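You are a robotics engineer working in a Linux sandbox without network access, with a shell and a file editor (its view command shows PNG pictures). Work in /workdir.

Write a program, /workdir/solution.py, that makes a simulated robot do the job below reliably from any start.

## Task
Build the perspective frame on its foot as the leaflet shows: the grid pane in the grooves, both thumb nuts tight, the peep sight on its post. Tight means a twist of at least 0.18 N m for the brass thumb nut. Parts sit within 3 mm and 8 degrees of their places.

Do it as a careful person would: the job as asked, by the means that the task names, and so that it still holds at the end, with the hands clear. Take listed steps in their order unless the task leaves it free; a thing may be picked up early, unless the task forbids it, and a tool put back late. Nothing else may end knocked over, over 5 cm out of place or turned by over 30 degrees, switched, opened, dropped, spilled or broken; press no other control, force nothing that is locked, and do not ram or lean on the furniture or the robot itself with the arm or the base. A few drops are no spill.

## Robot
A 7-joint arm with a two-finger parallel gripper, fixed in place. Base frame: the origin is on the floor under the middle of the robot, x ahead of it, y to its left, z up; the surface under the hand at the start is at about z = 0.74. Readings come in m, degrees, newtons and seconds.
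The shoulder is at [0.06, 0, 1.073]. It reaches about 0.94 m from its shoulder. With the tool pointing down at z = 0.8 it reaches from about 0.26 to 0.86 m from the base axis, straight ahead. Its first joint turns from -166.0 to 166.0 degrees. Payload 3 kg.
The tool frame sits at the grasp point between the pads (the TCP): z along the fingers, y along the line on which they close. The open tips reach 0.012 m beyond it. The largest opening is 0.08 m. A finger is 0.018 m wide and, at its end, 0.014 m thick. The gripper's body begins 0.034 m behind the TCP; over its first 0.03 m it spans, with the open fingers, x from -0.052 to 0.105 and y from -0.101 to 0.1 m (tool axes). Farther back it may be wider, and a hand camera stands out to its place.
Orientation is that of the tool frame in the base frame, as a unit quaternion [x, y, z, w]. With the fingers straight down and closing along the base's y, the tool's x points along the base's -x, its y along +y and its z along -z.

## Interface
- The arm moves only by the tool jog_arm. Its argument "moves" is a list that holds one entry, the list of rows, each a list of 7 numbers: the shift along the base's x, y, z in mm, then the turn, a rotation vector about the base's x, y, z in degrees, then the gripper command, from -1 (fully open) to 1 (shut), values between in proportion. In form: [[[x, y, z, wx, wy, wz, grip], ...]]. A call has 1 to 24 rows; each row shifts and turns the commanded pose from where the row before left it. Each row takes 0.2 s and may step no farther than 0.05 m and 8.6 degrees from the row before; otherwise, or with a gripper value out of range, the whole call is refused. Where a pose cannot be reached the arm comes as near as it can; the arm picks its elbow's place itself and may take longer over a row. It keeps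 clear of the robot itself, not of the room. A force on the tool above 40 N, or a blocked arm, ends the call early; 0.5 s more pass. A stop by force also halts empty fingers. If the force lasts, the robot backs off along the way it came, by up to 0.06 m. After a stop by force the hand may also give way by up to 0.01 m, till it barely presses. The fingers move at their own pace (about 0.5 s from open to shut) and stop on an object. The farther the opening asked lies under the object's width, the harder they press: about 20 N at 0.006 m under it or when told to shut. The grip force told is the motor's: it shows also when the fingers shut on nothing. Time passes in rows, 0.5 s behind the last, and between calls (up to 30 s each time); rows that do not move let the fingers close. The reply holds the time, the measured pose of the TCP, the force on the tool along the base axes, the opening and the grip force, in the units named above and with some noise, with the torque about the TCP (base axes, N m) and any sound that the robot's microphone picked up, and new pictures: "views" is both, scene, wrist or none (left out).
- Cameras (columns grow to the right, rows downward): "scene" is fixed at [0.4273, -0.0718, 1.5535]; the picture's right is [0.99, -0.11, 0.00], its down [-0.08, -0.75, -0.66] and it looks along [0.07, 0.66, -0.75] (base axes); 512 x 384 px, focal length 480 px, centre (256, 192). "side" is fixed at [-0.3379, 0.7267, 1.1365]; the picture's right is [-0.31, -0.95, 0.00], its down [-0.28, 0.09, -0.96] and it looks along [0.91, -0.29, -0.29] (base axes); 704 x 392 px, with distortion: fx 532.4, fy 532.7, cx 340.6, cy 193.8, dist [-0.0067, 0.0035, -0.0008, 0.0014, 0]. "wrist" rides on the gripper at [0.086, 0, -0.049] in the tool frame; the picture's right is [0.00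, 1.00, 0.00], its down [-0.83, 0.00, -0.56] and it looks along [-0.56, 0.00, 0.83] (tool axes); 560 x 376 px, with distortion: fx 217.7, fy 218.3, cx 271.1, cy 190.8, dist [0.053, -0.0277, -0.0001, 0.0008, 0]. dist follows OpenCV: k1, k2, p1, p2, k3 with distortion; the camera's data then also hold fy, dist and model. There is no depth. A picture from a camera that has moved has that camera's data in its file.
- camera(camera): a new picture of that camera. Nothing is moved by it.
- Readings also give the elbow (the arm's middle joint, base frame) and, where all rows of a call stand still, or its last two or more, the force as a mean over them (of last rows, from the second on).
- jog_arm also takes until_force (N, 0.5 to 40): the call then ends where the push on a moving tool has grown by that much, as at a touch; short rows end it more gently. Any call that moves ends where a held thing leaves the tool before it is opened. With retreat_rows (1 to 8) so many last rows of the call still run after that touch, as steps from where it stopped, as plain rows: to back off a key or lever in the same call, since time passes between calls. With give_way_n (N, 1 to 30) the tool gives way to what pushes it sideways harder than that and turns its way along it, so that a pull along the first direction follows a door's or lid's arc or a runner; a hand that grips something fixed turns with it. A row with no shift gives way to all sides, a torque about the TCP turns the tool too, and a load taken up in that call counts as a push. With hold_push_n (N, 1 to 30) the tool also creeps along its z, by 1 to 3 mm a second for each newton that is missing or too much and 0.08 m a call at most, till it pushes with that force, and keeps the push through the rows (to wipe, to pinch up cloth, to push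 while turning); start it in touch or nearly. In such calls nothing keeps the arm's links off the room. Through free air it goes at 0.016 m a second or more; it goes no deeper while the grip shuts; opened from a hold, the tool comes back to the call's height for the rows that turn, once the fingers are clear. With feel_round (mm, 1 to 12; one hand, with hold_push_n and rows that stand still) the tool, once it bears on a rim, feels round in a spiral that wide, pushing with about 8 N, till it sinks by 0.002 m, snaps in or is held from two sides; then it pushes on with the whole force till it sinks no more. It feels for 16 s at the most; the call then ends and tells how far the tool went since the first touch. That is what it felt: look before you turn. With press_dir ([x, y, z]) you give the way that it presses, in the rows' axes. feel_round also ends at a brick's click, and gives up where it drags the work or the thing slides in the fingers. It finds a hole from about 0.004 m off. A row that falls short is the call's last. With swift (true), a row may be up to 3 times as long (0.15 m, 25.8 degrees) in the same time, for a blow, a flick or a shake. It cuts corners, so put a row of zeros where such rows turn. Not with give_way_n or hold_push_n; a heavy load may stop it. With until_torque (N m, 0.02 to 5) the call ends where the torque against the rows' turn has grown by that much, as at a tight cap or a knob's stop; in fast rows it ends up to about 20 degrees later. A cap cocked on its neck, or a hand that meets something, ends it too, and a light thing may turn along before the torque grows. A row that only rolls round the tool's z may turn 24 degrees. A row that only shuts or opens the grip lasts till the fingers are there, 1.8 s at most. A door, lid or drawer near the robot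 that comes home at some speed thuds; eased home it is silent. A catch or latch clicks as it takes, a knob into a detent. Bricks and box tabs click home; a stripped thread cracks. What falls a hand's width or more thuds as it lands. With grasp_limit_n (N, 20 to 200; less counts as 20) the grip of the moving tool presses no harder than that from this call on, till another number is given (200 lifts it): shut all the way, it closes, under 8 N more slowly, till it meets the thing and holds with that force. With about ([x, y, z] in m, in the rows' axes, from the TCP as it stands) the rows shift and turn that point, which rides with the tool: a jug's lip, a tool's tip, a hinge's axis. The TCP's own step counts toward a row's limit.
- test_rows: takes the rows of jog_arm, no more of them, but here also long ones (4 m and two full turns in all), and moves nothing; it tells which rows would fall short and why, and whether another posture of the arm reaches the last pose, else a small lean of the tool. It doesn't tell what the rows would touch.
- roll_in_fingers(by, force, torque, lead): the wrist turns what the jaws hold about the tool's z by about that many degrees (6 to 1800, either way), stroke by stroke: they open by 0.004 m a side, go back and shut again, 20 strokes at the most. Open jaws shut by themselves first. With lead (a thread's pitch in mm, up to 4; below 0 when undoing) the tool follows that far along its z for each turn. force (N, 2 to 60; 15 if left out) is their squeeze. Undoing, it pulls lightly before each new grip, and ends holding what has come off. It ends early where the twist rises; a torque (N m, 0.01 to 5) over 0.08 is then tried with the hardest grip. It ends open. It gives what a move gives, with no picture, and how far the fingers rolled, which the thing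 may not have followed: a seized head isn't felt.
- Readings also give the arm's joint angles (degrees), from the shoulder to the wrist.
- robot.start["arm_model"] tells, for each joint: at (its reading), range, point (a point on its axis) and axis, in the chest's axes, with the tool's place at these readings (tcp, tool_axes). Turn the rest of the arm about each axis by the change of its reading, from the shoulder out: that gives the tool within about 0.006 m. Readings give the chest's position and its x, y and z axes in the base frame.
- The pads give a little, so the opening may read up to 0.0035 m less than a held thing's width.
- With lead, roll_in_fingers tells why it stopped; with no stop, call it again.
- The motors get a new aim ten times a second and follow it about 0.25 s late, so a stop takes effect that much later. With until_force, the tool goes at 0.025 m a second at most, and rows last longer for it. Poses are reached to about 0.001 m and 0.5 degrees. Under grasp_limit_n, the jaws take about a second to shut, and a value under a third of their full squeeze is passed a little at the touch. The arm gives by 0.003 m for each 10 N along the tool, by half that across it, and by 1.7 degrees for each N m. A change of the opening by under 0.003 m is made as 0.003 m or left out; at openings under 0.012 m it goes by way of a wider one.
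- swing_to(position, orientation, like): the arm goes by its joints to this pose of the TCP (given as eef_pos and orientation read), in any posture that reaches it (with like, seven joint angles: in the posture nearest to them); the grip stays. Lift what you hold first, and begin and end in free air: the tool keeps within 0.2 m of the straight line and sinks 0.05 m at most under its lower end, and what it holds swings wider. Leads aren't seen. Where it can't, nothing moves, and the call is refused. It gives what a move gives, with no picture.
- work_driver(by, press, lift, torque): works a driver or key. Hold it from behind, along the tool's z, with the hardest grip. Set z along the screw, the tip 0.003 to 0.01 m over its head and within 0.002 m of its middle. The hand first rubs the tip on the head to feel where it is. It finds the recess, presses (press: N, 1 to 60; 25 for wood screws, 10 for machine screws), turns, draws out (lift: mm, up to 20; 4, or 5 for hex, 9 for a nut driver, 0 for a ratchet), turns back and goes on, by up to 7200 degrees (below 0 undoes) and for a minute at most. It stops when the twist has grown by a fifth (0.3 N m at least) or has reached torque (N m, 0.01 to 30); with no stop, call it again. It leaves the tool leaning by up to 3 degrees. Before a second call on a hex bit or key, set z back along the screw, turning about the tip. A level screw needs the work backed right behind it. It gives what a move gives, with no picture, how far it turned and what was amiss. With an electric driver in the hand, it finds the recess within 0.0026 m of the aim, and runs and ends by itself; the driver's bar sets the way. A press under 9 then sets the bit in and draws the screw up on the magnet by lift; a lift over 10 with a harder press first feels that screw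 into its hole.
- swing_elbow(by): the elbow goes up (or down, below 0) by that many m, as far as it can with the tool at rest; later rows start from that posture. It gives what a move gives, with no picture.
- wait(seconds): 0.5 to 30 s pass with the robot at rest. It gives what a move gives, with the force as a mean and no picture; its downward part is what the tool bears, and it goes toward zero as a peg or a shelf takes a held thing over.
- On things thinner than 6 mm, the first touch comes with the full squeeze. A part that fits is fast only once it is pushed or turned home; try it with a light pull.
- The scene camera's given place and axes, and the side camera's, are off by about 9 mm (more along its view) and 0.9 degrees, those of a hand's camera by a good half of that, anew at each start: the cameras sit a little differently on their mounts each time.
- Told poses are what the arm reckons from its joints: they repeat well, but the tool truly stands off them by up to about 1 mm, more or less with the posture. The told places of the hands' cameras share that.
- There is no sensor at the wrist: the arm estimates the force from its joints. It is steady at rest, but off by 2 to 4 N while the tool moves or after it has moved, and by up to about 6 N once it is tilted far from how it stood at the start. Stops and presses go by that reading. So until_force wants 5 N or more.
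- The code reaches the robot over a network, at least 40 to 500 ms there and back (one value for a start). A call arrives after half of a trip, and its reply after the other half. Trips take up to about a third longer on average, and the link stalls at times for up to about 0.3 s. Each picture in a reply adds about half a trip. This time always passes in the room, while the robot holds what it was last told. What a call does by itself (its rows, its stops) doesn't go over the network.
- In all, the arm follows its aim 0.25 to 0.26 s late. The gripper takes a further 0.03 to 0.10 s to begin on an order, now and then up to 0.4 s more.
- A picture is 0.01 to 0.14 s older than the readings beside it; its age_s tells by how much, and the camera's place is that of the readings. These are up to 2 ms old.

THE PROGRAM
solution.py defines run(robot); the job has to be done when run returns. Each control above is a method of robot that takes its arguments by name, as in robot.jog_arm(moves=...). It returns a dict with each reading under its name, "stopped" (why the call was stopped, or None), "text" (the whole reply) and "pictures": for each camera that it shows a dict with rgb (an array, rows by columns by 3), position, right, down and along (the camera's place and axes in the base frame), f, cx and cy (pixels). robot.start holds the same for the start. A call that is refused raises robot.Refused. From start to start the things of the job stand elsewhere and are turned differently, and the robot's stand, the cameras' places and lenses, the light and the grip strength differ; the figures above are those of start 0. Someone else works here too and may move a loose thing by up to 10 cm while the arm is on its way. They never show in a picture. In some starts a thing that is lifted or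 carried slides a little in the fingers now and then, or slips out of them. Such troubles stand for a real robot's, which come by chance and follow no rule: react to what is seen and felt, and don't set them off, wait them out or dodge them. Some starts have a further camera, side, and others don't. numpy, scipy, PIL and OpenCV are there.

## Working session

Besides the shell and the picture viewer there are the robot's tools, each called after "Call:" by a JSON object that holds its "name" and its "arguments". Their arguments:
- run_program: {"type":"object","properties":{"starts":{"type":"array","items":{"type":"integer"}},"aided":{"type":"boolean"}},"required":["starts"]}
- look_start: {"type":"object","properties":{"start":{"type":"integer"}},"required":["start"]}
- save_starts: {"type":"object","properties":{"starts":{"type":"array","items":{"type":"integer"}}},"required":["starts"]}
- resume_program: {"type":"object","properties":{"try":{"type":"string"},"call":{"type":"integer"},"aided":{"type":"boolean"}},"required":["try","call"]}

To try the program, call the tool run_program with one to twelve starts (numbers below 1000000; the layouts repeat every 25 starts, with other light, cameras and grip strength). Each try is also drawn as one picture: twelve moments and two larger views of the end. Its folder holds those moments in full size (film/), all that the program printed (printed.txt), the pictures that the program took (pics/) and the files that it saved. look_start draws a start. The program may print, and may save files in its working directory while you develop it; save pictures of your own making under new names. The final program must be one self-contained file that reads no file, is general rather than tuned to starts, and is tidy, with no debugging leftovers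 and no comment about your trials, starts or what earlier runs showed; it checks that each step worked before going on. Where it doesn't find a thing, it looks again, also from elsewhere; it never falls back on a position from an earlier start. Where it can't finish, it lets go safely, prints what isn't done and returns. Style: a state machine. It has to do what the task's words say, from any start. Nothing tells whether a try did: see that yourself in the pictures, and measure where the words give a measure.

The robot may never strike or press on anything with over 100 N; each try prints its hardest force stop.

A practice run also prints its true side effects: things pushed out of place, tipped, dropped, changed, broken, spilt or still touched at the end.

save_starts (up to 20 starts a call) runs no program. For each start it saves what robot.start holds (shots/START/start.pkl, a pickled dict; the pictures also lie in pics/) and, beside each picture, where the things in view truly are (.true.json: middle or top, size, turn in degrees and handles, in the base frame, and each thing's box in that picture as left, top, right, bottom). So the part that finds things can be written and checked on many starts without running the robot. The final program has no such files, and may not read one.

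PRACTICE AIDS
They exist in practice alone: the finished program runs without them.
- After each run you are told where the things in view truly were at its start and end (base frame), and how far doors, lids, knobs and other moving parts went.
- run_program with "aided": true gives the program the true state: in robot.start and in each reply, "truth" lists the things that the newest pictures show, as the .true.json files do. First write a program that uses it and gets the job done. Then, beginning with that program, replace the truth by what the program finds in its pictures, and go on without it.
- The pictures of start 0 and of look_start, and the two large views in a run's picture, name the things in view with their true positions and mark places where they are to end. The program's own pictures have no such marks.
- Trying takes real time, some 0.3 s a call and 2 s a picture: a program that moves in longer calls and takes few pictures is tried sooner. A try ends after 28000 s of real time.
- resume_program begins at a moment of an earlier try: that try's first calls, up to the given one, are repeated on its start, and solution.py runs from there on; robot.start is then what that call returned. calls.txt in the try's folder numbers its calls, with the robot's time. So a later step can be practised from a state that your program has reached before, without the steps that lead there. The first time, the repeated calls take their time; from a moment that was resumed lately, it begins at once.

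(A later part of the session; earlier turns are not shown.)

```bash
cd /workdir && cat src/c_vision.py
```

```text
# --------------------------------------------------------------------------------------
# Seeing: a known shape is laid over a picture and moved until its lines meet the edges there
# --------------------------------------------------------------------------------------
class Picture:
    """A picture with its camera. A wrist picture also knows the tool pose and the fingers in it."""

    LENS_RADIUS = 1.12

    def __init__(self, data, arm=None, mount=None):
        self.rgb = data["rgb"]
        self.height, self.width = self.rgb.shape[:2]
        self.focal = np.array([data["f"], data.get("fy", data["f"])])
        self.centre = np.array([data["cx"], data["cy"]])
        self.bend = np.array(data.get("dist", np.zeros(5)), float)
        self.tone = cv2.GaussianBlur((255 * (self.rgb / 255.0) ** 1.5).astype(np.float32), (0, 0), 0.6)
        axes = Rotation.from_matrix(np.c_[data["right"], data["down"], data["along"]]).as_matrix()
        self.camera = pose(data["position"], axes)
        self.screens = []
        if arm is not None:
            self.tool = pose(arm.pose[:3, 3], axes @ CAMERA_MOUNT[:3, :3].T)
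            self.camera = self.tool @ mount
            self.screens = [(finger_shape(arm.opening, 1.5), self.tool)]

    def project(self, points):
        """The pixels of points in the base frame, and which of them the picture covers."""
        local = (points - self.camera[:3, 3]) @ self.camera[:3, :3]
        depth = np.maximum(local[..., 2], 1e-3)
        x, y = local[..., 0] / depth, local[..., 1] / depth
        square = np.minimum(x * x + y * y, 2.5)
        k1, k2, p1, p2, k3 = self.bend
        scale = 1 + square * (k1 + square * (k2 + square * k3))
        pixels = np.stack([x * scale + 2 * p1 * x * y + p2 * (square + 2 * x * x),
                           y * scale + 2 * p2 * x * y + p1 * (square + 2 * y * y)], -1) * self.focal + self.centre
        covered = (depth > 0.02) & (square < self.LENS_RADIUS ** 2) & (pixels[..., 0] > 3) & (pixels[..., 1] > 3)
        return pixels, covered & (pixels[..., 0] < self.width - 4) & (pixels[..., 1] < self.height - 4)

    def sample(self, image, points):
        """The values of an image at points in the base frame; zero where it does not cover them."""
        pixels, covered = self.project(points)
        pixels = (pixels * covered[..., None] + 0.5).astype(int)
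        values = image[pixels[..., 1], pixels[..., 0]]
        values[~covered] = 0
        return values

    def shades(self):
        """For each pixel: how red, how yellow and how bright it is, as logarithms."""
        red, green, blue = np.log(cv2.GaussianBlur(self.rgb.astype(np.float32), (0, 0), 0.8) + 6).transpose(2, 0, 1)
        return np.dstack([red - green, green - blue, green])

    def cover(self, solids):
        """1 for the pixels that these solids, given by their corners, fill."""
        filled = np.zeros((self.height, self.width), np.uint8)
        for corners in solids:
            pixels, covered = self.project(corners)
            if covered.any():
                cv2.fillConvexPoly(filled, cv2.convexHull(pixels.clip(-2000, 2000).round().astype(np.int32)), 1)
        return cv2.dilate(filled, np.ones((3, 3), np.uint8))

    def ballot(self, colour, pale, things, board):
        """For each pixel: how well it has the colour, and how far that counts.

        Fingers don't count, nor does colour that belongs to a thing whose place is known.
        """
        red, yellow, bright = (self.shades() - pale).transpose(2, 0, 1)
        match = ramp(yellow - red, 0.25, 0.45)
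        if colour == "wood":
            match = ramp(red, 0.18, 0.36) * ramp(yellow, 0, 0.2) * (1 - match)
        elif colour == "black":
            tiles = [carry(board, np.c_[centred(68, 62, x, y), np.full(4, BOARD_TOP)] * MM)
                     for x in range(-306, 307, 68) for y in range(-124, 125, 62)]
            match = ramp(bright + 0.8 * self.cover(tiles), -0.5, -1.0) * ramp(yellow, 0.25, 0.05)
        known = self.cover([carry(place, corners) for shape, place in things if shape is not ROOM
                            for corners in shape.corners[shape in (BOARD, FOOT):]])
        seen = 1.0 - self.cover([carry(place, corners) for shape, place in self.screens for corners in shape.corners])
        return np.dstack([match * (1 - known) * seen, (1 - match * known) * seen])

    def edges(self, pixels, normals, reach, strokes):
        """How far along each normal the nearest clear edge (or dark stroke) lies, and its contrast."""
        steps = np.arange(-reach - 1.5, reach + 1.6, 0.5)
        profile = 0
        for aside in (-1, 0, 1):
            spots = (pixels + aside * normals[:, ::-1] * [-1, 1])[:, None] + steps[:, None] * normals[:, None]
            profile = profile + cv2.remap(self.tone, spots.astype(np.float32), None, cv2.INTER_CUBIC,
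                                          borderMode=cv2.BORDER_REPLICATE) / 3
        profile = profile / (profile.mean((1, 2), keepdims=True) + 20)
        contrast = np.linalg.norm(profile[:, 2:] - profile[:, :-2], axis=2)
        if strokes.any():
            grey = profile[strokes].mean(2)
            before, after = grey[:, :-6], grey[:, 6:]
            trough = np.maximum(0, (before + after) / 2 - grey[:, 3:-3] - 0.25 * np.abs(before - after))
            contrast[strokes] = np.pad(trough, ((0, 0), (2, 2)), "edge")
        steps, middle = steps[2:-2], contrast[:, 1:-1]
        peaks = (middle >= contrast[:, :-2]) & (middle > contrast[:, 2:])
        merit = peaks * np.minimum(middle, 0.25) * np.exp(-0.5 * (steps / (0.6 * reach)) ** 2)
        rows, best = np.arange(len(pixels)), merit.argmax(1)
        left, peak, right = (contrast[rows, best + k] for k in range(3))
        between = np.clip(0.5 * (left - right) / np.minimum(left - 2 * peak + right, -1e-9), -0.5, 0.5)
        return steps[best] + 0.5 * between, peak * (merit[rows, best] > 0)


class Outline:
    """The points on a shape's lines that one picture can show, with the shape at a given place."""

    def __init__(self, picture, shape, place, screens):
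        self.picture, self.shape = picture, shape
        eye = picture.camera[:3, 3]
        to_eye = carry(inverse(place), eye) - shape.points
        first, second = (np.sum(to_eye * face, 1) > 0 for face in (shape.first, shape.second))
        points = carry(place, shape.points)
        pixels, covered = picture.project(points)
        shown = np.flatnonzero(covered & np.where(shape.kinds == 1, first != second, first | second))
        for screen, where in [(shape, place)] + picture.screens + screens:
            back = inverse(where)
            shown = shown[~screen.blocks(carry(back, eye), carry(back, points[shown]))]
        self.shown = shown
        _, pixels, self.normals, length = self.lay(place)
        self.share = np.minimum(1, length * shape.spacing * MM / 3) * np.where(self.crowded(pixels), 0.15, 1)
        outward = (shape.first + shape.second)[shown] @ place[:3, :3].T
        side = np.sum((picture.project(points[shown] + 1e-4 * outward)[0] - pixels) * self.normals, 1)
        outer = (first != second)[shown]
        if len(shape.solids) > 1:
            own_eye = carry(inverse(place), eye)
            beside = shape.points[shown] + 0.5 * MM * (shape.first + shape.second)[shown]
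            outer &= ~shape.blocks(own_eye, beside + 2 * shape.radius * unit(beside - own_eye), 0)
        self.rim = np.sign(side) * outer

    def crowded(self, pixels):
        """Points with another line so close beside them that the two edges run together."""
        crowded = np.zeros(len(pixels), bool)
        if len(pixels):
            one, other = cKDTree(pixels).query_pairs(4.0, output_type="ndarray").T
            gap = np.abs(np.sum((pixels[one] - pixels[other]) * self.normals[one], 1))
            alike = np.abs(np.sum(self.normals[one] * self.normals[other], 1)) > 0.97
            close = alike & (gap > 0.5) & (gap < 2.2)
            crowded[one[close]] = crowded[other[close]] = True
        return crowded

    def lay(self, place):
        points = carry(place, self.shape.points[self.shown])
        pixels = self.picture.project(points)[0]
        along = self.picture.project(points + 1e-4 * self.shape.tangents[self.shown] @ place[:3, :3].T)[0] - pixels
        return points, pixels, unit(along)[:, ::-1] * [-1, 1], np.linalg.norm(along, axis=1) / 1e-4

    def measure(self, place, reach):
        """Finds the edges; keeps their misses (pixels), weights and slopes (pixels for each metre)."""
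        self.points, pixels, normals, _ = self.lay(place)
        self.miss, contrast = self.picture.edges(pixels, normals, reach, self.shape.kinds[self.shown] == 2)
        self.slope = np.stack([np.sum((self.picture.project(self.points + 1e-6 * axis)[0] - pixels) * normals, 1)
                               for axis in (X, Y, Z)], 1) / 1e-6
        clear = np.clip((contrast - 0.05) / 0.12, 0, 1)
        scatter = max(0.5, reach / 3)
        self.weight = self.share * clear / scatter ** 2 / (1 + (self.miss / scatter) ** 2) ** 2
        self.met = clear * np.exp(-0.5 * (self.miss / 0.7) ** 2)

    def motion(self, frame):
        """How the lines move in the picture for a nudge of the frame that carries the shape."""
        turning = np.cross(self.points - frame[:3, 3], self.slope)
        return np.c_[self.slope @ frame[:3, :3], turning @ frame[:3, :3]]


def spread(across, up, lean, twist):
    """Standard deviations of a pose: mm across and along z, degrees of lean and of twist about z."""
    return np.r_[np.array([across, across, up]) * MM, np.radians([lean, lean, twist])]


class Fit:
    """A shape fitted to pictures, starting from a guess that may be off by doubt along the frame's axes.

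    support is the part of its outline that lies on edges, evidence the amount of line that does.
    """

    def __init__(self, pictures, shape, guess, doubt, screens, reaches=(4, 3, 2, 1.5, 1.5), frame=None):
        origin = pose(carry(guess, shape.middle)) if frame is None else frame
        frame, self.place = origin, guess
        self.support = self.evidence = self.amount = 0.0
        for turn_number, reach in enumerate(reaches):
            if turn_number % 3 == 0:
                outlines = [Outline(picture, shape, self.place, screens) for picture in pictures]
                outlines = [outline for outline in outlines if len(outline.shown) > 5]
                if not outlines:
                    return
            normal = np.diag(np.r_[doubt, 0.2] ** -2.0)
            pull = -normal @ np.r_[offset(origin, frame), 0]
            for outline in outlines:
                outline.measure(self.place, reach)
                slopes = np.c_[outline.motion(frame), outline.rim]
                normal += slopes.T @ (slopes * outline.weight[:, None])
                pull += slopes.T @ (outline.weight * outline.miss)
            frame = nudge(frame, np.linalg.solve(normal, pull)[:6])
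            self.place = frame @ inverse(origin) @ guess
        share, met, rim, marks = (np.concatenate(values) for values in zip(
            *[(o.share, o.met, o.rim, shape.kinds[o.shown] >= 2) for o in outlines]))
        telling = share * np.where((rim != 0) | marks, 1, 0.3)
        self.amount = telling.sum()
        self.evidence = telling @ met
        self.support = self.evidence / (self.amount + 2)


def pane_shift(picture, place):
    """How far the pane stands along its length from this place, judged by both corners of the end under the camera."""
    shifts = np.arange(-25, 25, 0.1)
    steepness = np.linalg.norm(cv2.Sobel(picture.tone, -1, 0, 1, scale=0.25), axis=2) / (picture.tone.mean(2) + 20)
    merit = -np.abs(shifts) / 100
    for level in (0, PANE_SIZE[2]):
        corners = np.stack(np.meshgrid(PANE_SIZE[0] / 2 + shifts, np.linspace(-1, 1, 5), level), -1)[:, :, 0]
        pixels, covered = picture.project(carry(place, corners * MM))
        contrast = (cv2.remap(steepness, pixels.astype(np.float32), None, cv2.INTER_LINEAR) * covered).mean(0)
        merit += np.sqrt(np.minimum(contrast, 0.5))
        DEBUG.curves.append(contrast)  # DEBUG
    return shifts[merit.argmax()] * MM


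def calibrate(pictures, board):
    """Fits the camera's seat on the hand, the board and the foot to pictures from several sides.

    The hand's true pose is allowed to stand a little off the told one in each picture.
    """
    places = [board, board]
    mount, slips = CAMERA_MOUNT, np.zeros((len(pictures), 6))
    for reach in (14, 14, 10, 10, 7, 7, 5, 4, 3, 2, 2, 1.5, 1.5):
        fine = reach <= 3
        doubts = np.r_[[5 * MM] * 3, [0.01] * 3, np.tile(spread(20, 1 if fine else 0.2, 0.02, 3), 2),
                       np.tile(spread(0.3, 0.3, 0.05, 0.05) * (1 if fine else 0.05), len(pictures))]
        normal = np.diag(doubts ** -2.0)
        pull = -normal @ np.r_[offset(CAMERA_MOUNT, mount), offset(board, places[0]), offset(board, places[1]), slips.ravel()]
        tie = np.diag((spread(1, 0.1, 0.02, 0.5) * (1 if fine else 0.05)) ** -2.0)
        normal[6:18, 6:18] += np.block([[tie, -tie], [-tie, tie]])
        pull[6:18] += np.outer([1, -1], tie @ offset(*places)).ravel()
        met = amount = 0
        for number, picture in enumerate(pictures):
            tool = nudge(picture.tool, slips[number])
            picture.camera = tool @ mount
            for index, shape in enumerate((BOARD, FOOT)):
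                outline = Outline(picture, shape, places[index], [((FOOT, BOARD)[index], places[1 - index])])
                if len(outline.shown) < 5:
                    continue
                outline.measure(places[index], reach)
                slopes = np.zeros((len(outline.shown), len(doubts)))
                slopes[:, :6] = -outline.motion(picture.camera)
                slopes[:, 6 + 6 * index:12 + 6 * index] = outline.motion(places[index])
                slopes[:, 18 + 6 * number:24 + 6 * number] = -outline.motion(tool)
                normal += slopes.T @ (slopes * outline.weight[:, None])
                pull += slopes.T @ (outline.weight * outline.miss)
                met, amount = met + outline.share @ outline.met, amount + outline.share.sum()
        step = np.linalg.solve(normal, pull).reshape(-1, 6)
        mount, slips = nudge(mount, step[0]), slips + step[3:]
        places = [nudge(place, change) for place, change in zip(places, step[1:3])]
    for picture, slip in zip(pictures, slips):
        picture.camera = nudge(picture.tool, slip) @ mount
    DEBUG.slips = slips  # DEBUG
    return mount, places[0], places[1], met / max(amount, 1)


def align(picture, things):
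    """Corrects the place of a fixed camera, so that the known things are where its picture shows them."""
    told = picture.camera
    for reach in (16, 16, 12, 12, 8, 8, 5, 4, 3, 2, 1.5, 1.5):
        normal = np.diag(spread(9, 15, 0.9, 0.9) ** -2.0)
        pull = -normal @ offset(told, picture.camera)
        for shape, place in things[:2] if reach > 4 else things:
            outline = Outline(picture, shape, place, [thing for thing in things if thing[1] is not place])
            if len(outline.shown) > 5:
                outline.measure(place, reach)
                slopes = -outline.motion(picture.camera)
                normal += slopes.T @ (slopes * outline.weight[:, None])
                pull += slopes.T @ (outline.weight * outline.miss)
        picture.camera = nudge(picture.camera, np.linalg.solve(normal, pull))


def find_board(pictures, shoulder):
    """A rough place for the board, a blue-grey oblong with the pale foot in its middle, or None."""
    cell = 5 * MM
    xs, ys = np.meshgrid(np.arange(-1.3, 1.3, cell), np.arange(-1.3, 1.3, cell))
    levels = np.stack([np.stack([xs, ys, np.full(xs.shape, TABLE_HEIGHT + top * MM)], -1) for top in (BOARD_TOP, FOOT_TOP)])
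    votes, voters = np.zeros((2, *levels.shape[:3]), np.float32)
    for picture in pictures:
        colour = cv2.GaussianBlur(picture.rgb.astype(np.float32), (0, 0), 1) + 8
        blueness = np.log(colour[..., 2] / colour[..., 0])
        usual = np.percentile(blueness[colour[..., 1] > np.median(colour[..., 1])], 35)
        votes += picture.sample(np.clip((blueness - usual - 0.22) / 0.12, -1, 1), levels)
        voters += picture.project(levels)[1]
    votes /= np.maximum(voters, 1)
    in_reach = np.hypot(xs - shoulder[0], ys - shoulder[1]) < 0.9
    xs, ys = np.meshgrid(*[np.arange(-80, 81) * cell / MM] * 2)
    best, found = 0.3, None
    for heading in np.arange(0, 180, 1.5):
        x, y = np.abs(np.tensordot(turn(Z, -heading)[:2, :2], [xs, ys], 1))
        board, around, foot, beside = ((x < length / 2 + more) & (y < depth / 2 + more)
                                       for length, depth in (BOARD_SIZE, FOOT_SIZE) for more in (0, 20))
        blue, pale = board & ~beside, around & ~board
        patterns = (blue / blue.sum() - 0.5 * pale / pale.sum(), -0.5 * foot / foot.sum())
        match = sum(cv2.filter2D(vote, -1, pattern.astype(np.float32) / 2) for vote, pattern in zip(votes, patterns))
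        _, merit, _, (column, row) = cv2.minMaxLoc(match, in_reach.astype(np.uint8))
        if merit > best:
            best, found = merit, shift(*levels[0, row, column, :2], TABLE_HEIGHT) @ turn(Z, heading)
    DEBUG.merit = best  # DEBUG
    if found is not None and found[:3, 1] @ (found[:3, 3] - shoulder) < 0:
        found = found @ HALF_TURN
    return found


def pale_wood(pictures, foot):
    """The shade of the foot's top where it is lit. Other colours are judged against it."""
    xs, ys = np.meshgrid(np.linspace(-100, 100, 12), np.linspace(-50, 80, 8))
    points = carry(foot, np.c_[xs.ravel(), ys.ravel(), np.full(xs.size, FOOT_TOP)] * MM)
    shades = np.vstack([picture.sample(picture.shades(), points)[picture.project(points)[1]] for picture in pictures])
    return np.median(shades[shades[:, 2] >= np.median(shades[:, 2])], 0)


MERIT = operator.attrgetter("merit")


class Search:
    """Looks for a part by its colour in pictures from several sides, then lets its edges decide."""

    def __init__(self, pictures, kind, pale, things, board):
        self.pictures, self.kind, self.things, self.board = pictures, kind, things, board
        self.relief = Relief(board, things)
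        self.random = np.random.default_rng(len(pictures))
        self.ballots = [picture.ballot(kind.colour, pale, things, board) for picture in pictures]

    def votes(self, points, unseen=0.0):
        """How well the pictures agree that the part's colour is at these points; unseen where they can't tell."""
        found = sum(picture.sample(ballot, points) for picture, ballot in zip(self.pictures, self.ballots))
        return (found[..., 0] + 0.5 * unseen) / (found[..., 1] + 0.5)

    def patches(self):
        """Clusters of points that have the colour, the most convincing first. The floor's run off the table."""
        axes = np.arange(-570, 571, 6), np.arange(-402, 271, 6), np.arange(4, 215, 6)
        grid = carry(self.board, np.stack(np.meshgrid(*axes), -1) * MM)
        gaps, votes = self.relief.gaps(grid, 2), np.zeros(grid.shape[:3])
        free = gaps > 2 * MM
        free[free] = ~ROOM.holds(carry(self.relief.back, grid[free]), 14 * MM)
        low = free & (gaps < 25 * MM)
        votes[low] = self.votes(grid[low])
        high = free & ~low & (gaps < 2 * self.kind.shape.radius)
        high &= (cv2.dilate(votes.max(2), np.ones((41, 41))) > 0.5)[..., None]
        votes[high] = self.votes(grid[high])
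        labels, count = ndimage.label(votes > 0.5, np.ones((3, 3, 3)))
        weights = ndimage.sum(low * votes ** 6, labels, np.arange(count + 1))
        weights[[0, *labels[0].ravel(), *labels[:, [0, -1]].ravel()]] = 0
        return [grid[labels == label] for label in np.argsort(-weights)[:4] if weights[label] > 0.7]

    def guesses(self, seeds, rest, leaning):
        """Poses drawn at random round the seeds, lying this way up or leaning, and bred towards the colour."""
        kind, draw, count, kept = self.kind, self.random, 600, 8
        first, second = seeds[draw.integers(len(seeds), size=(2, count))]
        along = unit(second - first + draw.normal(0, 2 * MM, (count, 3)))
        headings, slopes = np.arctan2(along[:, 1], along[:, 0]), np.arcsin(along[:, 2]) * leaning
        lengthwise = turn(Z, 90 * np.ptp(carry(rest, kind.shape.hull), axis=0)[:2].round(3).argmax()) @ rest
        places = stack(first, headings[:, None] * Z) @ stack(0 * first, -slopes[:, None] * Y) @ lengthwise
        places = places @ stack(-kind.core[draw.integers(len(kind.core), size=count)], 0 * first)
        places = self.relief.settle(places, kind.core)
        places = places[np.argsort(-self.votes(carry(places, kind.core)).mean(1))[:kept]]
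        for size in np.geomspace(8 * MM, 1 * MM, 12):
            changes = self.jolts(kept * 16, size, [1, 1, 0, leaning, leaning, 1], rest).reshape(kept, 16, 4, 4)
            changes[:, 0] = np.eye(4)
            young = self.relief.settle(places[:, None] @ changes, kind.skin[::3])
            merits = self.votes(carry(young, kind.core)).mean(2)
            places = young[np.arange(kept), merits.argmax(1)]
        places = places[np.argsort(-merits.max(1))[:3]]
        middle = pose(carry(places[0], kind.shape.middle))
        turns = range(30, 360, 30) if kind.shape.radius < 35 * MM and not leaning else ()
        return [*places, *(middle @ turn(Z, degrees) @ inverse(middle) @ places[0] for degrees in turns)]

    def colouring(self, place, unseen=0.0):
        return self.votes(carry(place, self.kind.core), unseen).mean()

    def expected(self, guesses):
        """The best fit close to one of these places, or None."""
        fits = [Fit(self.pictures, self.kind.shape, guess, spread(1.5, 1, 1.5, 3), self.things)
                for guess in guesses if self.kind is PANE or self.colouring(guess, 0.5) > 0.2]
        for fit in fits:
            fit.merit = fit.support * ramp(fit.amount, 0, 30)
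        return max(fits, key=MERIT, default=None)

    def judge(self, guess, flat=False):
        doubt = spread(4, 0.5, 0.1, 8) if flat else spread(4, 4, 12, 12)
        fit = Fit(self.pictures, self.kind.shape, guess, doubt, self.things, (6, 4, 3, 2, 1.5, 1.5),
                  pose(carry(guess, self.kind.shape.middle)))
        gap = self.relief.gaps(carry(fit.place, self.kind.core)).min()
        resting = ramp(gap, -4 * MM, -1 * MM) * ramp(gap, 12 * MM, 6 * MM)
        fit.merit = fit.support * ramp(self.colouring(fit.place), 0.1, 0.4) * resting * (1.06 if flat else 1)
        return fit

    def jolts(self, count, size, free=1, frame=np.eye(4)):
        """Random small moves of the part, each taking its corners about that far."""
        levers = np.linalg.norm(np.ptp(carry(frame, self.kind.shape.hull), axis=0) / 2 * (1 - np.eye(3)), axis=1)
        steps = self.random.normal(0, size, (count, 6)) * (self.random.random((count, 6)) < 0.6) * free
        middle = pose(self.kind.shape.middle) @ inverse(frame)
        return middle @ stack(steps[:, :3], steps[:, 3:] / levers) @ inverse(middle)

    def polish(self, fit):
        """Tries the fit jolted, turned over and laid flat for as long as that improves it."""
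        middle = pose(self.kind.shape.middle)
        flips = [middle @ turn(axis, degrees) @ inverse(middle) for axis in (X, Y, Z) for degrees in (25, -25, 45, 90, -90, 180)]
        flips += [pose(np.eye(3)[np.ptp(self.kind.shape.hull, axis=0).argmax()] * way * MM) for way in (6, -6, 12, -12)]
        for _ in range(7):
            guesses = fit.place @ np.array([*flips, *self.jolts(8 if fit.merit > 0.75 else 24, 4 * MM)])
            fits = [self.judge(guess) for guess in self.relief.settle(guesses, self.kind.skin)]
            for other in (fit, max(fits, key=MERIT)):
                fits.append(self.judge(self.relief.settle(self.kind.levelled(other.place), self.kind.skin), True))
            before, fit = fit, max([fit] + fits, key=MERIT)
            if np.abs(fit.place - before.place)[:3].max() < 2 * MM or fit.merit < before.merit + 0.005:
                break
        return fit

    def best(self):
        """The best fit, or None if nothing has the colour."""
        fits = []
        for seeds in self.patches():
            fits += [self.judge(guess, not leaning) for rest in self.kind.rests for leaning in (0, 1)
                     for guess in self.guesses(seeds, rest, leaning)]
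            if max(map(MERIT, fits)) > 0.7:
                break
        polished = []
        for fit in sorted(fits, key=MERIT, reverse=True)[:3]:
            polished.append(self.polish(fit))
            if polished[-1].merit > 0.8:
                break
        return max(polished, key=MERIT, default=None)
```

```bash
cd /workdir && cat src/d_arm.py src/e_plan.py
```

```text
# --------------------------------------------------------------------------------------
# The arm: its joints, and the moves that it is asked to make
# --------------------------------------------------------------------------------------
UPPER_ARM = np.array([0.0825, 0.0, 0.316])
FOREARM = np.array([-0.0825, 0.0, 0.384])
WRIST_OFFSET = 0.088
HAND_LENGTH = 0.207
FULL_OPENING = 0.08


def about(axis, angles):
    """A stack of rotation matrices, one for each angle (radians)."""
    return Rotation.from_rotvec(np.asarray(angles)[:, None] * axis).as_matrix()


def roll_bend_roll(rotations):
    return np.c_[np.arctan2(rotations[:, 1, 2], rotations[:, 0, 2]),
                 np.arccos(np.clip(rotations[:, 2, 2], -1, 1)),
                 np.arctan2(rotations[:, 2, 1], -rotations[:, 2, 0])]


class Linkage:
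    """Forward and inverse kinematics for stacks of poses. Joint angles are in degrees."""

    def __init__(self, start):
        model = start["arm_model"]
        self.shoulder = np.array(start["chest position"]) + model["point"][0]
        self.low, self.high = np.array(model["range"]).T

    def forward(self, joints):
        """The tool poses, elbows and wrists at these joint angles."""
        q = np.radians(np.atleast_2d(joints)).T
        upper = about(Z, q[0]) @ about(Y, q[1]) @ about(Z, q[2])
        lower = upper @ about(Y, q[3])
        hand = lower @ about(Z, q[4]) @ about(Y, q[5])
        elbow = self.shoulder + upper @ UPPER_ARM
        wrist = elbow + lower @ FOREARM
        tools = np.tile(np.eye(4), (len(wrist), 1, 1))
        tools[:, :3, :3] = hand @ about(Z, q[6])
        tools[:, :3, 3] = wrist + hand @ [-WRIST_OFFSET, 0, HAND_LENGTH]
        return tools, elbow, wrist

    def solve(self, tools, swivel=0.0):
        """Joint angles with the elbow swung out by swivel, and how far the wrist is from the shoulder."""
        fingers = tools[:, :3, 2]
        hub = tools[:, :3, 3] - HAND_LENGTH * fingers - self.shoulder
        first, second = np.linalg.norm(UPPER_ARM), np.linalg.norm(FOREARM)
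        kinks = math.atan2(UPPER_ARM[0], UPPER_ARM[2]), math.atan2(-FOREARM[0], FOREARM[2])
        along = hub
        for _ in range(6):
            outward = unit(along - np.sum(along * fingers, 1)[:, None] * fingers)
            wrist = hub - WRIST_OFFSET * outward
            stretch = np.linalg.norm(wrist, axis=1)
            bend = np.arccos(np.clip((stretch ** 2 - first ** 2 - second ** 2) / (2 * first * second), -1, 1))
            lift = np.arccos(wrist[:, 2] / stretch) - kinks[0]
            lift -= np.arctan2(second * np.sin(bend), first + second * np.cos(bend))
            heading = np.arctan2(wrist[:, 1], wrist[:, 0])
            upper = about(unit(wrist), np.radians(swivel + 0 * bend)) @ about(Z, heading) @ about(Y, lift)
            lower = upper @ about(Y, bend + sum(kinks))
            along = lower[:, :, 2]
        base = roll_bend_roll(upper)
        backward = np.cos(base[:, 0] - heading) < 0
        base[backward] = base[backward] * [1, -1, 1] - np.pi * np.sign(base[backward]) * [1, 0, 1]
        joints = np.degrees(np.c_[base, bend + sum(kinks), roll_bend_roll(lower.transpose(0, 2, 1) @ tools[:, :3, :3])])
        middle = (self.low[6] + self.high[6]) / 2
        joints[:, 6] = (joints[:, 6] - middle + 180) % 360 + middle - 180
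        settled = np.abs(np.sum(along * np.cross(outward, fingers), 1)) < 0.02
        return joints, np.where(settled, stretch, np.inf)

    def strain(self, joints, stretch):
        """How awkward these postures are: 0 is at ease, infinity is out of reach."""
        room = np.minimum(joints - self.low, self.high - joints).min(1)
        strain = np.maximum(0, (stretch - 0.695) / 0.011) ** 2 + np.maximum(0, (18 - room) / 10) ** 2
        strain += np.maximum(0, (35 - joints[:, 5]) / 15) ** 2 + np.maximum(0, (np.abs(joints[:, 4]) - 100) / 40) ** 2
        return np.where((stretch < 0.7175) & (room > 3) & (joints[:, 5] > 14), strain, np.inf)

    def posture(self, tools):
        """The easiest posture for each tool pose, and its strain."""
        tools = np.reshape(tools, (-1, 4, 4))
        joints, stretch = self.solve(tools)
        strain = self.strain(joints, stretch)
        cramped = np.flatnonzero((strain > 1) & (stretch < 0.705))
        for swivel in (30, -30, 55, -55) if len(cramped) else ():
            other, reach = self.solve(tools[cramped], swivel)
            cost = self.strain(other, reach) + abs(swivel) / 25
            better = cost < strain[cramped]
            joints[cramped[better]], strain[cramped[better]] = other[better], cost[better]
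        return joints, strain


class Arm:
    """Moves the tool. pose is where it stands, aim where it was last told to stand."""

    ROW_SHIFT = 0.045
    ROW_TURN = 8.3
    ROWS = 24

    def __init__(self, robot):
        self.robot = robot
        self.linkage = Linkage(robot.start)
        self.squeeze = -1.0
        self.read(robot.start)

    def read(self, reply):
        self.reply = reply
        self.aim = self.pose = pose(reply["eef_pos"], Rotation.from_quat(reply["orientation"]).as_matrix())
        self.joints = np.array(reply["joint angles"], float)
        self.force = np.array(reply["ft_force"], float)
        self.torque = np.array(reply["ft_torque"], float)
        self.opening = reply["opening"]
        self.stopped = reply["stopped"] or ""
        DEBUG.reply(self)  # DEBUG
        return not self.stopped

    def follow(self, way, **options):
        """Runs through these poses, as a rule one to a row. True if nothing stopped it."""
        way = [aim for start, end in zip([self.aim, *way], way) for aim in between(start, end, self.ROW_SHIFT)]
        for first in range(0, len(way), self.ROWS):
            rows, aims = [], [self.aim]
            for goal in way[first:first + self.ROWS]:
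                last = aims[-1]
                row = np.r_[(goal - last)[:3, 3] / MM, np.degrees(rotation_vector(goal @ inverse(last)))].round(1)
                rows.append([*row.tolist(), self.squeeze])
                aims.append(pose(last[:3, 3] + row[:3] * MM, cv2.Rodrigues(np.radians(row[3:]))[0] @ last[:3, :3]))
            arrived = self.read(self.robot.jog_arm(moves=[rows], **options))
            if "on the row's line" in self.stopped:
                passed = [aim for start, end in zip(aims, aims[1:]) for aim in between(start, end, 0.2 * MM)]
                self.aim = min(passed, key=lambda aim: np.linalg.norm((aim - self.pose)[:3, 3]))
            elif arrived:
                self.aim = pose((self.pose if "hold_push_n" in options else aims[-1])[:3, 3], aims[-1][:3, :3])
            if not arrived:
                return False
        return True

    def move(self, goal, pace=ROW_SHIFT, **options):
        return self.follow(between(self.aim, goal, pace), **options)

    def rest(self, rows=1, **options):
        return self.follow([self.aim] * rows, **options)

    def grip(self, opening):
        self.squeeze = float(np.clip(1 - 2 * opening / FULL_OPENING, -1, 1))
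        self.rest()

    def swing(self, goal, joints):
        try:
            arrived = self.read(self.robot.swing_to(position=goal[:3, 3].tolist(), like=joints.tolist(),
                                                    orientation=Rotation.from_matrix(goal[:3, :3]).as_quat().tolist()))
        except self.robot.Refused as refusal:
            DEBUG.say('  REFUSED', refusal)  # DEBUG
            steps = math.ceil(np.abs(joints - self.joints).max() / 3) + 2
            return self.follow([*self.linkage.forward(np.linspace(self.joints, joints, steps))[0][1:-1], goal])
        if arrived:
            self.aim = goal
        return arrived


def between(start, goal, pace):
    """Poses on the straight way to the goal, no further apart than pace or than a row may turn."""
    way, twist = (goal - start)[:3, 3], rotation_vector(goal @ inverse(start))
    count = max(1, math.ceil(max(np.linalg.norm(way) / pace, math.degrees(np.linalg.norm(twist)) / Arm.ROW_TURN) - 1e-6))
    parts = np.arange(1, count + 1)[:, None] / count
    return stack(start[:3, 3] + parts * way, parts * twist) @ pose(rotation=start[:3, :3])


# --------------------------------------------------------------------------------------
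# Planning: which grasp, where to set a part down for a better one, and which way to go
# --------------------------------------------------------------------------------------
HOVER = 15 * MM
APPROACH = 45 * MM
SAG = 25 * MM
SLACKS = (2.2 * MM, 1.2 * MM, 0.3 * MM)
STROKE = 100
DETOUR = 45
PALM_POINTS = PALM.skin(7 * MM)
FINGER_TIPS = np.array(list(itertools.product((9, -9), (3.5, -3.5, 17.5, -17.5), (12,)))) * MM
PARKING = [(x, y) for x in (-70, 0, 70) for y in (-25, -62)] + [(x, y) for x in (-200, 200) for y in (-100, -30)]
PARKING += [(x, -230) for x in (-150, 0, 150)] + [(-85, -80), (0, -82), (85, -80)]
STANDING = [(0, -128), (0, -142), (0, -35), (0, -190), (0, -230), (120, -230), (-120, -230)]


@functools.lru_cache(maxsize=None)
def finger_points(opening):
    return finger_shape(opening).skin(2.5 * MM)


class Grasps:
    """Ways to hold a kind of part: tool poses in its axes, jaw widths, and how poor a hold each gives.

    Grasps that differ only by one of the part's twins have the same family, a number among the founders.
    """

    def __init__(self, kind):
        poses, widths = [], []
        asides = (0, 4, -4, 8, -8) if kind.shape.radius < 30 * MM else (0,)
        for axis, width, points in kind.grips:
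            pointing = Y if abs(axis[2]) > 0.5 else -Z
            for closing, pitch in itertools.product((axis, -axis), np.arange(0, 360, 7.5)):
                axes = np.c_[np.cross(closing, pointing), closing, pointing] @ turn(Y, pitch)[:3, :3]
                for point, aside, back in itertools.product(points, asides, (0, 3, 6, 9, 12, 14.5, 17)):
                    poses.append(pose((point + axes @ [aside, 0, -back]) * MM, axes))
                    widths.append(width * MM)
        poses, widths = np.array(poses), np.array(widths)

        def met(outline, beyond):
            points = np.stack(np.meshgrid(*outline), -1).reshape(-1, 3) * MM
            reach = (widths[:, None, None] / 2 + beyond * MM) * Y
            return np.array([kind.shape.holds(carry(poses, points + side * reach)).sum(1) for side in (1, -1)])

        area = 4 * met((np.arange(-8, 9, 2), 0, np.arange(-7, 12, 2)), -0.8).min(0)
        fitting = (area >= 20) & ~met((np.linspace(-10, 10, 7), 0, np.linspace(-8, 13, 7)), 1).any(0)
        middle = carry(inverse(poses), kind.shape.middle[None])[:, 0]
        costs = 2 * (1 - area / area.max()) + 150 / np.maximum(area, 1) + np.linalg.norm(middle, axis=1) / 0.05
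        if kind is RAIL:
            ends = carry(inverse(poses @ CAMERA_MOUNT), kind.shape.middle + np.outer([108, -108], X) * MM)
            in_view = (np.abs(ends[..., 1]) < 0.78 * ends[..., 2]) & (np.linalg.norm(ends, axis=2) < 0.11)
            costs += 4 * ~in_view.any(1)
        self.founders = poses[fitting]
        poses = np.vstack([twin @ self.founders for twin in kind.twins])
        distinct = np.unique(np.round(poses.reshape(-1, 16) + 1e-7, 4), axis=0, return_index=True)[1]
        self.poses, self.family = poses[distinct], distinct % len(self.founders)
        self.widths, self.costs = widths[fitting][self.family], costs[fitting][self.family]


grasps_of = functools.lru_cache(maxsize=None)(Grasps)


def withdrawal(tool):
    """The way, as near to straight up as may be, by which open fingers leave a part without touching it."""
    return unit(Z - tool[2, 1] * tool[:3, 1])


class Planner:
    """Plans the way of one part to its seat, or of the empty hand, among the other things as they stand now."""

    def __init__(self, linkage, bench, part=None, seat=None):
        self.linkage, self.bench, self.seat = linkage, bench, seat
        self.kind = part and part.kind
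        self.relief = Relief(bench.board, bench.things(part))
        self.slack = SLACKS[0]

    def effort(self, tools, lift):
        """How hard it is to bring the tool down to these poses from lift above; infinite if it can't be done."""
        efforts = np.full(len(tools), np.inf)
        able = np.flatnonzero(slant(tools) < 72)
        able = able[self.relief.gaps(carry(tools[able], PALM.hull)).min(1, initial=1) > 4 * MM]
        if len(able):
            raised = tools[able]
            raised[:, 2, 3] += np.broadcast_to(lift, len(tools))[able]
            (low, low_strain), (high, high_strain) = self.linkage.posture(tools[able]), self.linkage.posture(raised)
            smooth = np.abs(low[:, 6] - high[:, 6]) < 100
            efforts[able] = np.where(smooth, low_strain + high_strain + (slant(raised) / 22) ** 2, np.inf)
        return efforts

    def hand_clear(self, tools, opening):
        return (self.relief.gaps(carry(tools, finger_points(opening)), 1).min() > self.slack
                and self.relief.gaps(carry(tools, PALM_POINTS), 5).min() > 2 * MM + self.slack)

    def open_to(self, tool, place, width, spares=(18, 12, 7)):
        """The opening with which the hand can come to, or leave, the part at this place; None if there is none."""
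        way = np.array([pose(withdrawal(tool) * back * MM) @ tool for back in (0, 8, 18, 30, 45)])
        skin = None
        for spare in spares:
            opening = round(width + spare * MM, 3)
            if self.hand_clear(way[::2], opening):
                if skin is None:
                    skin = carry(inverse(way) @ place, self.kind.skin).reshape(-1, 3)
                    skin = skin[(skin[:, 2] < 15 * MM) & (np.abs(skin[:, 1]) < 0.11)]
                    if PALM.holds(skin, 2 * MM).any():
                        return None
                if not finger_shape(opening).holds(skin, 1.5 * MM).any():
                    return opening
        return None

    def within_reach(self, tool):
        """The pose, drawn towards the shoulder as far as it takes to reach it, and its posture; None if it can't be."""
        inward = unit((self.linkage.shoulder - tool[:3, 3]) * [1, 1, 0])
        tools = np.array([pose(inward * way * MM) @ tool for way in range(0, 151, 10)])
        joints, strain = self.linkage.posture(tools)
        index = np.argmin(strain + np.arange(len(tools)) / 2)
        return (tools[index], joints[index]) if np.isfinite(strain[index]) else None

    def free(self, tools, cloud, berth):
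        return self.relief.gaps(carry(tools, cloud), berth).min() > berth * MM / 2

    def route(self, start, joints, goal, opening, load):
        """A way to the goal: straight up, a swing of the joints, straight down. load: points that ride along.

        Returns the poses before and after the swing and the posture after it, or None.
        """
        cloud = np.vstack([PALM_POINTS[::2], finger_points(opening)[::7], load])
        goal_joints, strain = self.linkage.posture(goal)
        if not np.isfinite(strain[0]):
            return None
        rises = (0, 0.03, 0.07, 0.12, 0.18, 0.25)
        ends = [[(end, posture) if rise == 0 else self.within_reach(shift(z=rise) @ end) for rise in rises]
                for end, posture in ((start, joints), (goal, goal_joints[0]))]
        for first, last in sorted(itertools.product(range(len(rises)), repeat=2), key=sum):
            if not ends[0][first] or not ends[1][last]:
                continue
            (top, top_joints), (over, over_joints) = ends[0][first], ends[1][last]
            if max(abs(top_joints[6] - joints[6]), abs(over_joints[6] - goal_joints[0, 6])) > 100:
                continue
            swing = self.linkage.forward(np.linspace(top_joints, over_joints, 25))[0]
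            legs = [np.linspace(low, high, 12)[2:] for low, high in ((start, top), (goal, over))]
            sagging = self.relief.gaps(carry(swing, load), 16).min(initial=SAG) < SAG
            if not sagging and self.free(swing, cloud, 16) and all(self.free(leg, cloud, 2) for leg in legs):
                return top, over, over_joints
        return None

    def viewpoints(self, point, count, seen_from=()):
        """Tool poses from which the camera has a clear view of the point, from sides as different as may be."""
        tools = np.array([pose(point) @ turn(Z, heading) @ turn(Y, pitch) @ POINTING_DOWN @ shift(z=-distance * MM)
                          for heading in range(0, 360, 20) for pitch in (15, -5, -22) for distance in (100, 150)])
        eyes = (tools @ CAMERA_MOUNT)[:, :3, 3]
        rays = point + np.linspace(0.15, 1, 30)[:, None, None] * (eyes - point)
        costs = self.effort(tools, 0) + np.linalg.norm(eyes - point, axis=1) / 0.05 + 8 * (self.relief.gaps(rays, 5).min(0) < 0)
        costs[self.relief.gaps(carry(tools, np.vstack([PALM_POINTS[::2], finger_points(FULL_OPENING)[::9]])), 16).min(1) < HOVER] = np.inf
        directions, used, chosen = unit(eyes - point), [unit(eye - point) for eye in seen_from], []
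        for _ in range(count):
            total = costs + sum(12 * ramp(directions @ direction, 0.5, 1) for direction in used)
            if np.isfinite(total.min()):
                chosen.append(tools[total.argmin()])
                used.append(directions[total.argmin()])
        return chosen

    def lift(self, place):
        """How far the part has to rise from this place to be free of its holder."""
        return HOVER - min(0, self.relief.gaps(carry(place, self.kind.skin), 3).min())

    def seatings(self, holds):
        """For each hold: the effort of seating the part, by twin and lean, and the tool poses down in the seat."""
        seat = self.seat
        options = list(itertools.product(self.kind.twins, (0, 1.5, 3, 4.5, 6, 7.5) if seat.guide else (0,)))
        efforts, tools = [], []
        for twin, lean in options:
            tools.append(self.bench.foot @ seat.course(0, lean) @ twin @ holds)
            effort = self.screwing(tools[-1]) if self.kind is NUT else np.full(len(holds), 2.5 * lean)
            able = np.isfinite(effort)
            effort[able] += self.effort(tools[-1][able], seat.depth + HOVER)
            bottom = carry(inverse(twin @ holds), np.zeros((1, 3)))[:, 0]
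            view = np.abs(np.sum(unit(bottom - CAMERA_MOUNT[:3, 3]) * tools[-1][:, 2, :3], 1))
            efforts.append(effort + 4 * ramp(view, 0.93, 0.99) * (self.kind in (STILE, POST)))
        return options, np.array(efforts), np.array(tools)

    def screwing(self, tools):
        """What it adds that a nut can be turned from these poses: about the tool's axis if that is within reach."""
        axis = self.bench.foot @ self.seat.place
        centred_on_rod = np.linalg.norm((tools - axis)[:, :2, 3], axis=1) < 1.5 * MM
        if self.effort(axis @ POINTING_DOWN @ np.array([np.eye(4), HALF_TURN]), 0.03).min() < 6:
            return np.where(centred_on_rod & (slant(tools) < 4), 0, np.inf)
        efforts = np.where(slant(tools) < 33, 0, np.inf)
        efforts[efforts == 0] = self.effort(axis @ turn(Z, -STROKE) @ inverse(axis) @ tools[efforts == 0], 0)
        return efforts

    def seating(self, hold, width, joints=None):
        """The easiest way, from these joint angles, to seat a part held like this: (twin, lean, opening), or None."""
        options, efforts, tools = self.seatings(hold[None])
        if joints is not None:
            efforts[:, 0] += np.abs(self.linkage.posture(tools[:, 0])[0][:, 6] - joints[6]) / 120
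        for index in np.argsort(efforts[:, 0])[:np.isfinite(efforts).sum()]:
            opening = self.open_to(tools[index, 0], tools[index, 0] @ inverse(hold), width, (10, 7, 15))
            if opening:
                return (*options[index], opening)
        return None

    def seating_efforts(self):
        """The least effort of seating the part with each of its grasps, not counting close shaves."""
        grasps = grasps_of(self.kind)
        return self.seatings(grasps.founders)[1].min(0)[grasps.family]

    def pickings(self, place, further, rolls=(4, 8, 13)):
        """Ways to pick the part up at this place, easiest first: (effort, grasp number, tool pose, opening).

        further is what each grasp will cost afterwards. The jaws may stand askew to the part by the rolls.
        """
        grasps = grasps_of(self.kind)
        useful = np.flatnonzero(np.isfinite(further))
        rolls = [0, *rolls, *np.negative(rolls)]
        tools = np.vstack([place @ grasps.poses[useful] @ turn(X, roll) for roll in rolls])
        efforts = np.ravel([(grasps.costs + further)[useful] + abs(roll) for roll in rolls])
        closed = np.tile(grasps.widths[useful], len(rolls))[:, None, None] / 2 * np.sign(FINGER_TIPS) * Y
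        efforts[self.relief.gaps(carry(tools, FINGER_TIPS + closed)).min(1) < self.slack] = np.inf
        able = np.isfinite(efforts)
        efforts[able] += self.effort(tools[able], max(APPROACH, self.lift(place)))
        order = (index for index in np.argsort(efforts)[:np.isfinite(efforts).sum()] if further[useful[index % len(useful)]] < np.inf)
        for index in itertools.islice(order, 900):
            number = useful[index % len(useful)]
            opening = self.open_to(tools[index], place, grasps.widths[number])
            if opening:
                yield efforts[index], number, tools[index], opening

    def direct_picking(self, place):
        """The easiest picking from which the part can go straight to its seat, or None."""
        grasps, efforts = grasps_of(self.kind), self.seating_efforts
        for picking in self.pickings(place, efforts):
            number = picking[1]
            if self.seating(grasps.poses[number], grasps.widths[number]):
                return picking
            efforts[grasps.family == grasps.family[number]] = np.inf
        return None

    def parking_places(self):
        """Steady poses of the part on free, level patches."""
        places = np.array([self.bench.board @ spot(x, y, 0, heading) @ rest @ pose(-self.kind.shape.middle)
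                           for x, y in PARKING for heading in range(0, 360, 30) for rest in self.kind.rests])
        places = self.relief.settle(places, self.kind.skin)
        points = carry(places, self.kind.skin)
        floor = points[..., 2].min(1, keepdims=True)
        level = np.abs(points[..., 2] - self.relief.gaps(points, 10) - floor).max(1) < 1 * MM
        level &= np.mean(np.abs(points[..., 2] - self.relief.gaps(points) - floor) < 1 * MM, 1) > 0.9
        beside_mortise = np.linalg.norm(carry(inverse(self.bench.foot), points)[..., :2] - [0, MORTISE_Y * MM], axis=2).min(1)
        return places[level & ((beside_mortise > 15 * MM) | (self.kind in (SILL, RAIL)))]

    def detour(self, places):
        """What it costs to go on from places that are not the last stop: more, the further from upright they are."""
        upright = np.max([(places @ twin)[..., 2, 2] for twin in self.kind.twins], 0)
        return DETOUR * (2 - upright)

    def promise(self):
        """Roughly what it costs to take the part to its seat from each parking place."""
        grasps, places = grasps_of(self.kind), self.parking_places
        costs = self.seating_efforts + grasps.costs
        best = np.argsort(costs)[:np.isfinite(costs).sum()]
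        best = best[::1 + len(best) // 150]
        tools = (places[:, None] @ grasps.poses[best]).reshape(-1, 4, 4)
        efforts = self.effort(tools, HOVER)
        efforts[self.relief.gaps(carry(tools, finger_shape(0.04).hull)).min(1) < 1 * MM] = np.inf
        direct = (efforts.reshape(len(places), -1) + costs[best]).min(1, initial=np.inf)
        return np.where(direct < DETOUR, direct, self.detour(places))

    def parkings(self, hold, width):
        """Ways to set down a part that is held like this, easiest first: (effort, place number, tool pose, opening).

        A part that will topple onto its place may be let go leaning, and then a little above it.
        """
        places, hull = self.parking_places, self.kind.shape.hull
        if self.kind is NUT:
            hold = turn(Z, -math.degrees(math.atan2(hold[1, 1], hold[0, 1]))) @ hold
        axes = places[:, :3, 0] if self.kind in (SILL, RAIL) else unit(places[:, :3, :3] @ hold[:3, 1] * [1, 1, 0])
        centres = stack(carry(places, self.kind.shape.middle[None])[:, 0], 0 * axes)
        tips = np.arange(-80, 81, 5)[:, None]
        poses = np.array([centres @ stack(0 * axes, axes * np.radians(tip)) @ inverse(centres) @ places for tip in tips])
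        halves = np.split(np.diff(-carry(poses, hull)[..., 2].min(-1), axis=0) * np.sign(tips[1:] - 1), 2)
        limits = [5 * np.cumprod(half > 0, 0).sum(0) + 0.1 for half in (halves[0][::-1], halves[1])]
        squat, share = np.minimum(*limits) > 40, np.abs(tips) / np.where(tips < 0, *limits)
        tip, number = np.nonzero(share < np.where(squat, 0.82, 0.3))
        tools = self.relief.settle(poses[tip, number], hull) @ hold
        drops = np.max([np.zeros(len(tools)), 7 * MM - self.relief.gaps(carry(tools, PALM.hull), 5).min(1),
                        2.5 * MM - self.relief.gaps(carry(tools, finger_shape(round(width + 7 * MM, 3)).hull), 2).min(1)], 0)
        tools[:, 2, 3] += drops
        efforts = np.where(drops <= np.where(squat[number], 25, 1) * MM, drops / MM, np.inf)
        efforts += self.promise[number] + 10 * share[tip, number] ** 2
        able = np.isfinite(efforts)
        efforts[able] += self.effort(tools[able], APPROACH)
        for index in np.argsort(efforts)[:min(60, np.isfinite(efforts).sum())]:
            opening = self.open_to(tools[index], tools[index] @ inverse(hold), width, (12, 7))
            if opening:
                yield efforts[index], number[index], tools[index], opening

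    def parking(self, hold, width):
        """The easiest way to set the part down where it can be taken on from: (effort, place, tool pose, opening)."""
        for _ in range(8):
            effort, number, tool, opening = next(self.parkings(hold, width), (None,) * 4)
            if effort is None:
                break
            place = self.parking_places[number]
            if self.promise[number] >= DETOUR or self.direct_picking(place):
                return effort, place, tool, opening
            self.promise[number] = self.detour(place)
        return None

    def standing(self, hold):
        """The easiest place to stand the pane on its edge while the hand goes from this hold to the middle, or None."""
        places = np.array([self.bench.board @ spot(x, y, 0, heading) for x, y in STANDING for heading in (0, 180)])
        places = self.relief.settle(places, PANE.skin)
        edge = carry(places, np.outer(np.linspace(-100, 100, 50), X) * MM)
        level = np.maximum(np.abs(self.relief.gaps(edge, 8)), np.abs(self.relief.gaps(edge))).max(1) < 1 * MM
        efforts = self.effort(places @ hold, APPROACH) + self.effort(places @ PANE_HOLD, APPROACH)
        for index in np.argsort(efforts + np.linspace(0, 3, len(places)))[:np.isfinite(efforts).sum()]:
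            if level[index] and self.hand_clear(between(places[index] @ hold, places[index] @ PANE_HOLD, 0.02), 0.02):
                return places[index]
        return None

    def indirect_picking(self, place, to_beat):
        """The easiest picking that leads on by way of a parking place, if it takes less effort than to_beat."""
        grasps, best = grasps_of(self.kind), None
        further = np.zeros(len(grasps.poses))
        for effort, number, tool, opening in itertools.islice(self.pickings(place, further, (4, 8, 13, 20, 28)), 30):
            if to_beat <= effort + 12:
                break
            parking = self.parking(grasps.poses[number], grasps.widths[number])
            if parking and effort + parking[0] + 8 < to_beat:
                to_beat = effort + parking[0] + 8
                best = to_beat, number, tool, opening
                DEBUG.via = parking  # DEBUG
            for twin in self.kind.twins:
                further[np.abs(grasps.poses - twin @ grasps.poses[number])[:, :3, :3].max((1, 2)) < 0.24] = np.inf
        return best

    def picking(self, place, may_park):
        """The easiest picking that leads to the seat, with as much room round the fingers as can be had."""
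        for bound, self.slack in itertools.product((2 * DETOUR, np.inf), SLACKS):
            best = self.direct_picking(place)
            if may_park:
                best = self.indirect_picking(place, best[0] if best else bound) or best
            if best:
                return best
        return None
```

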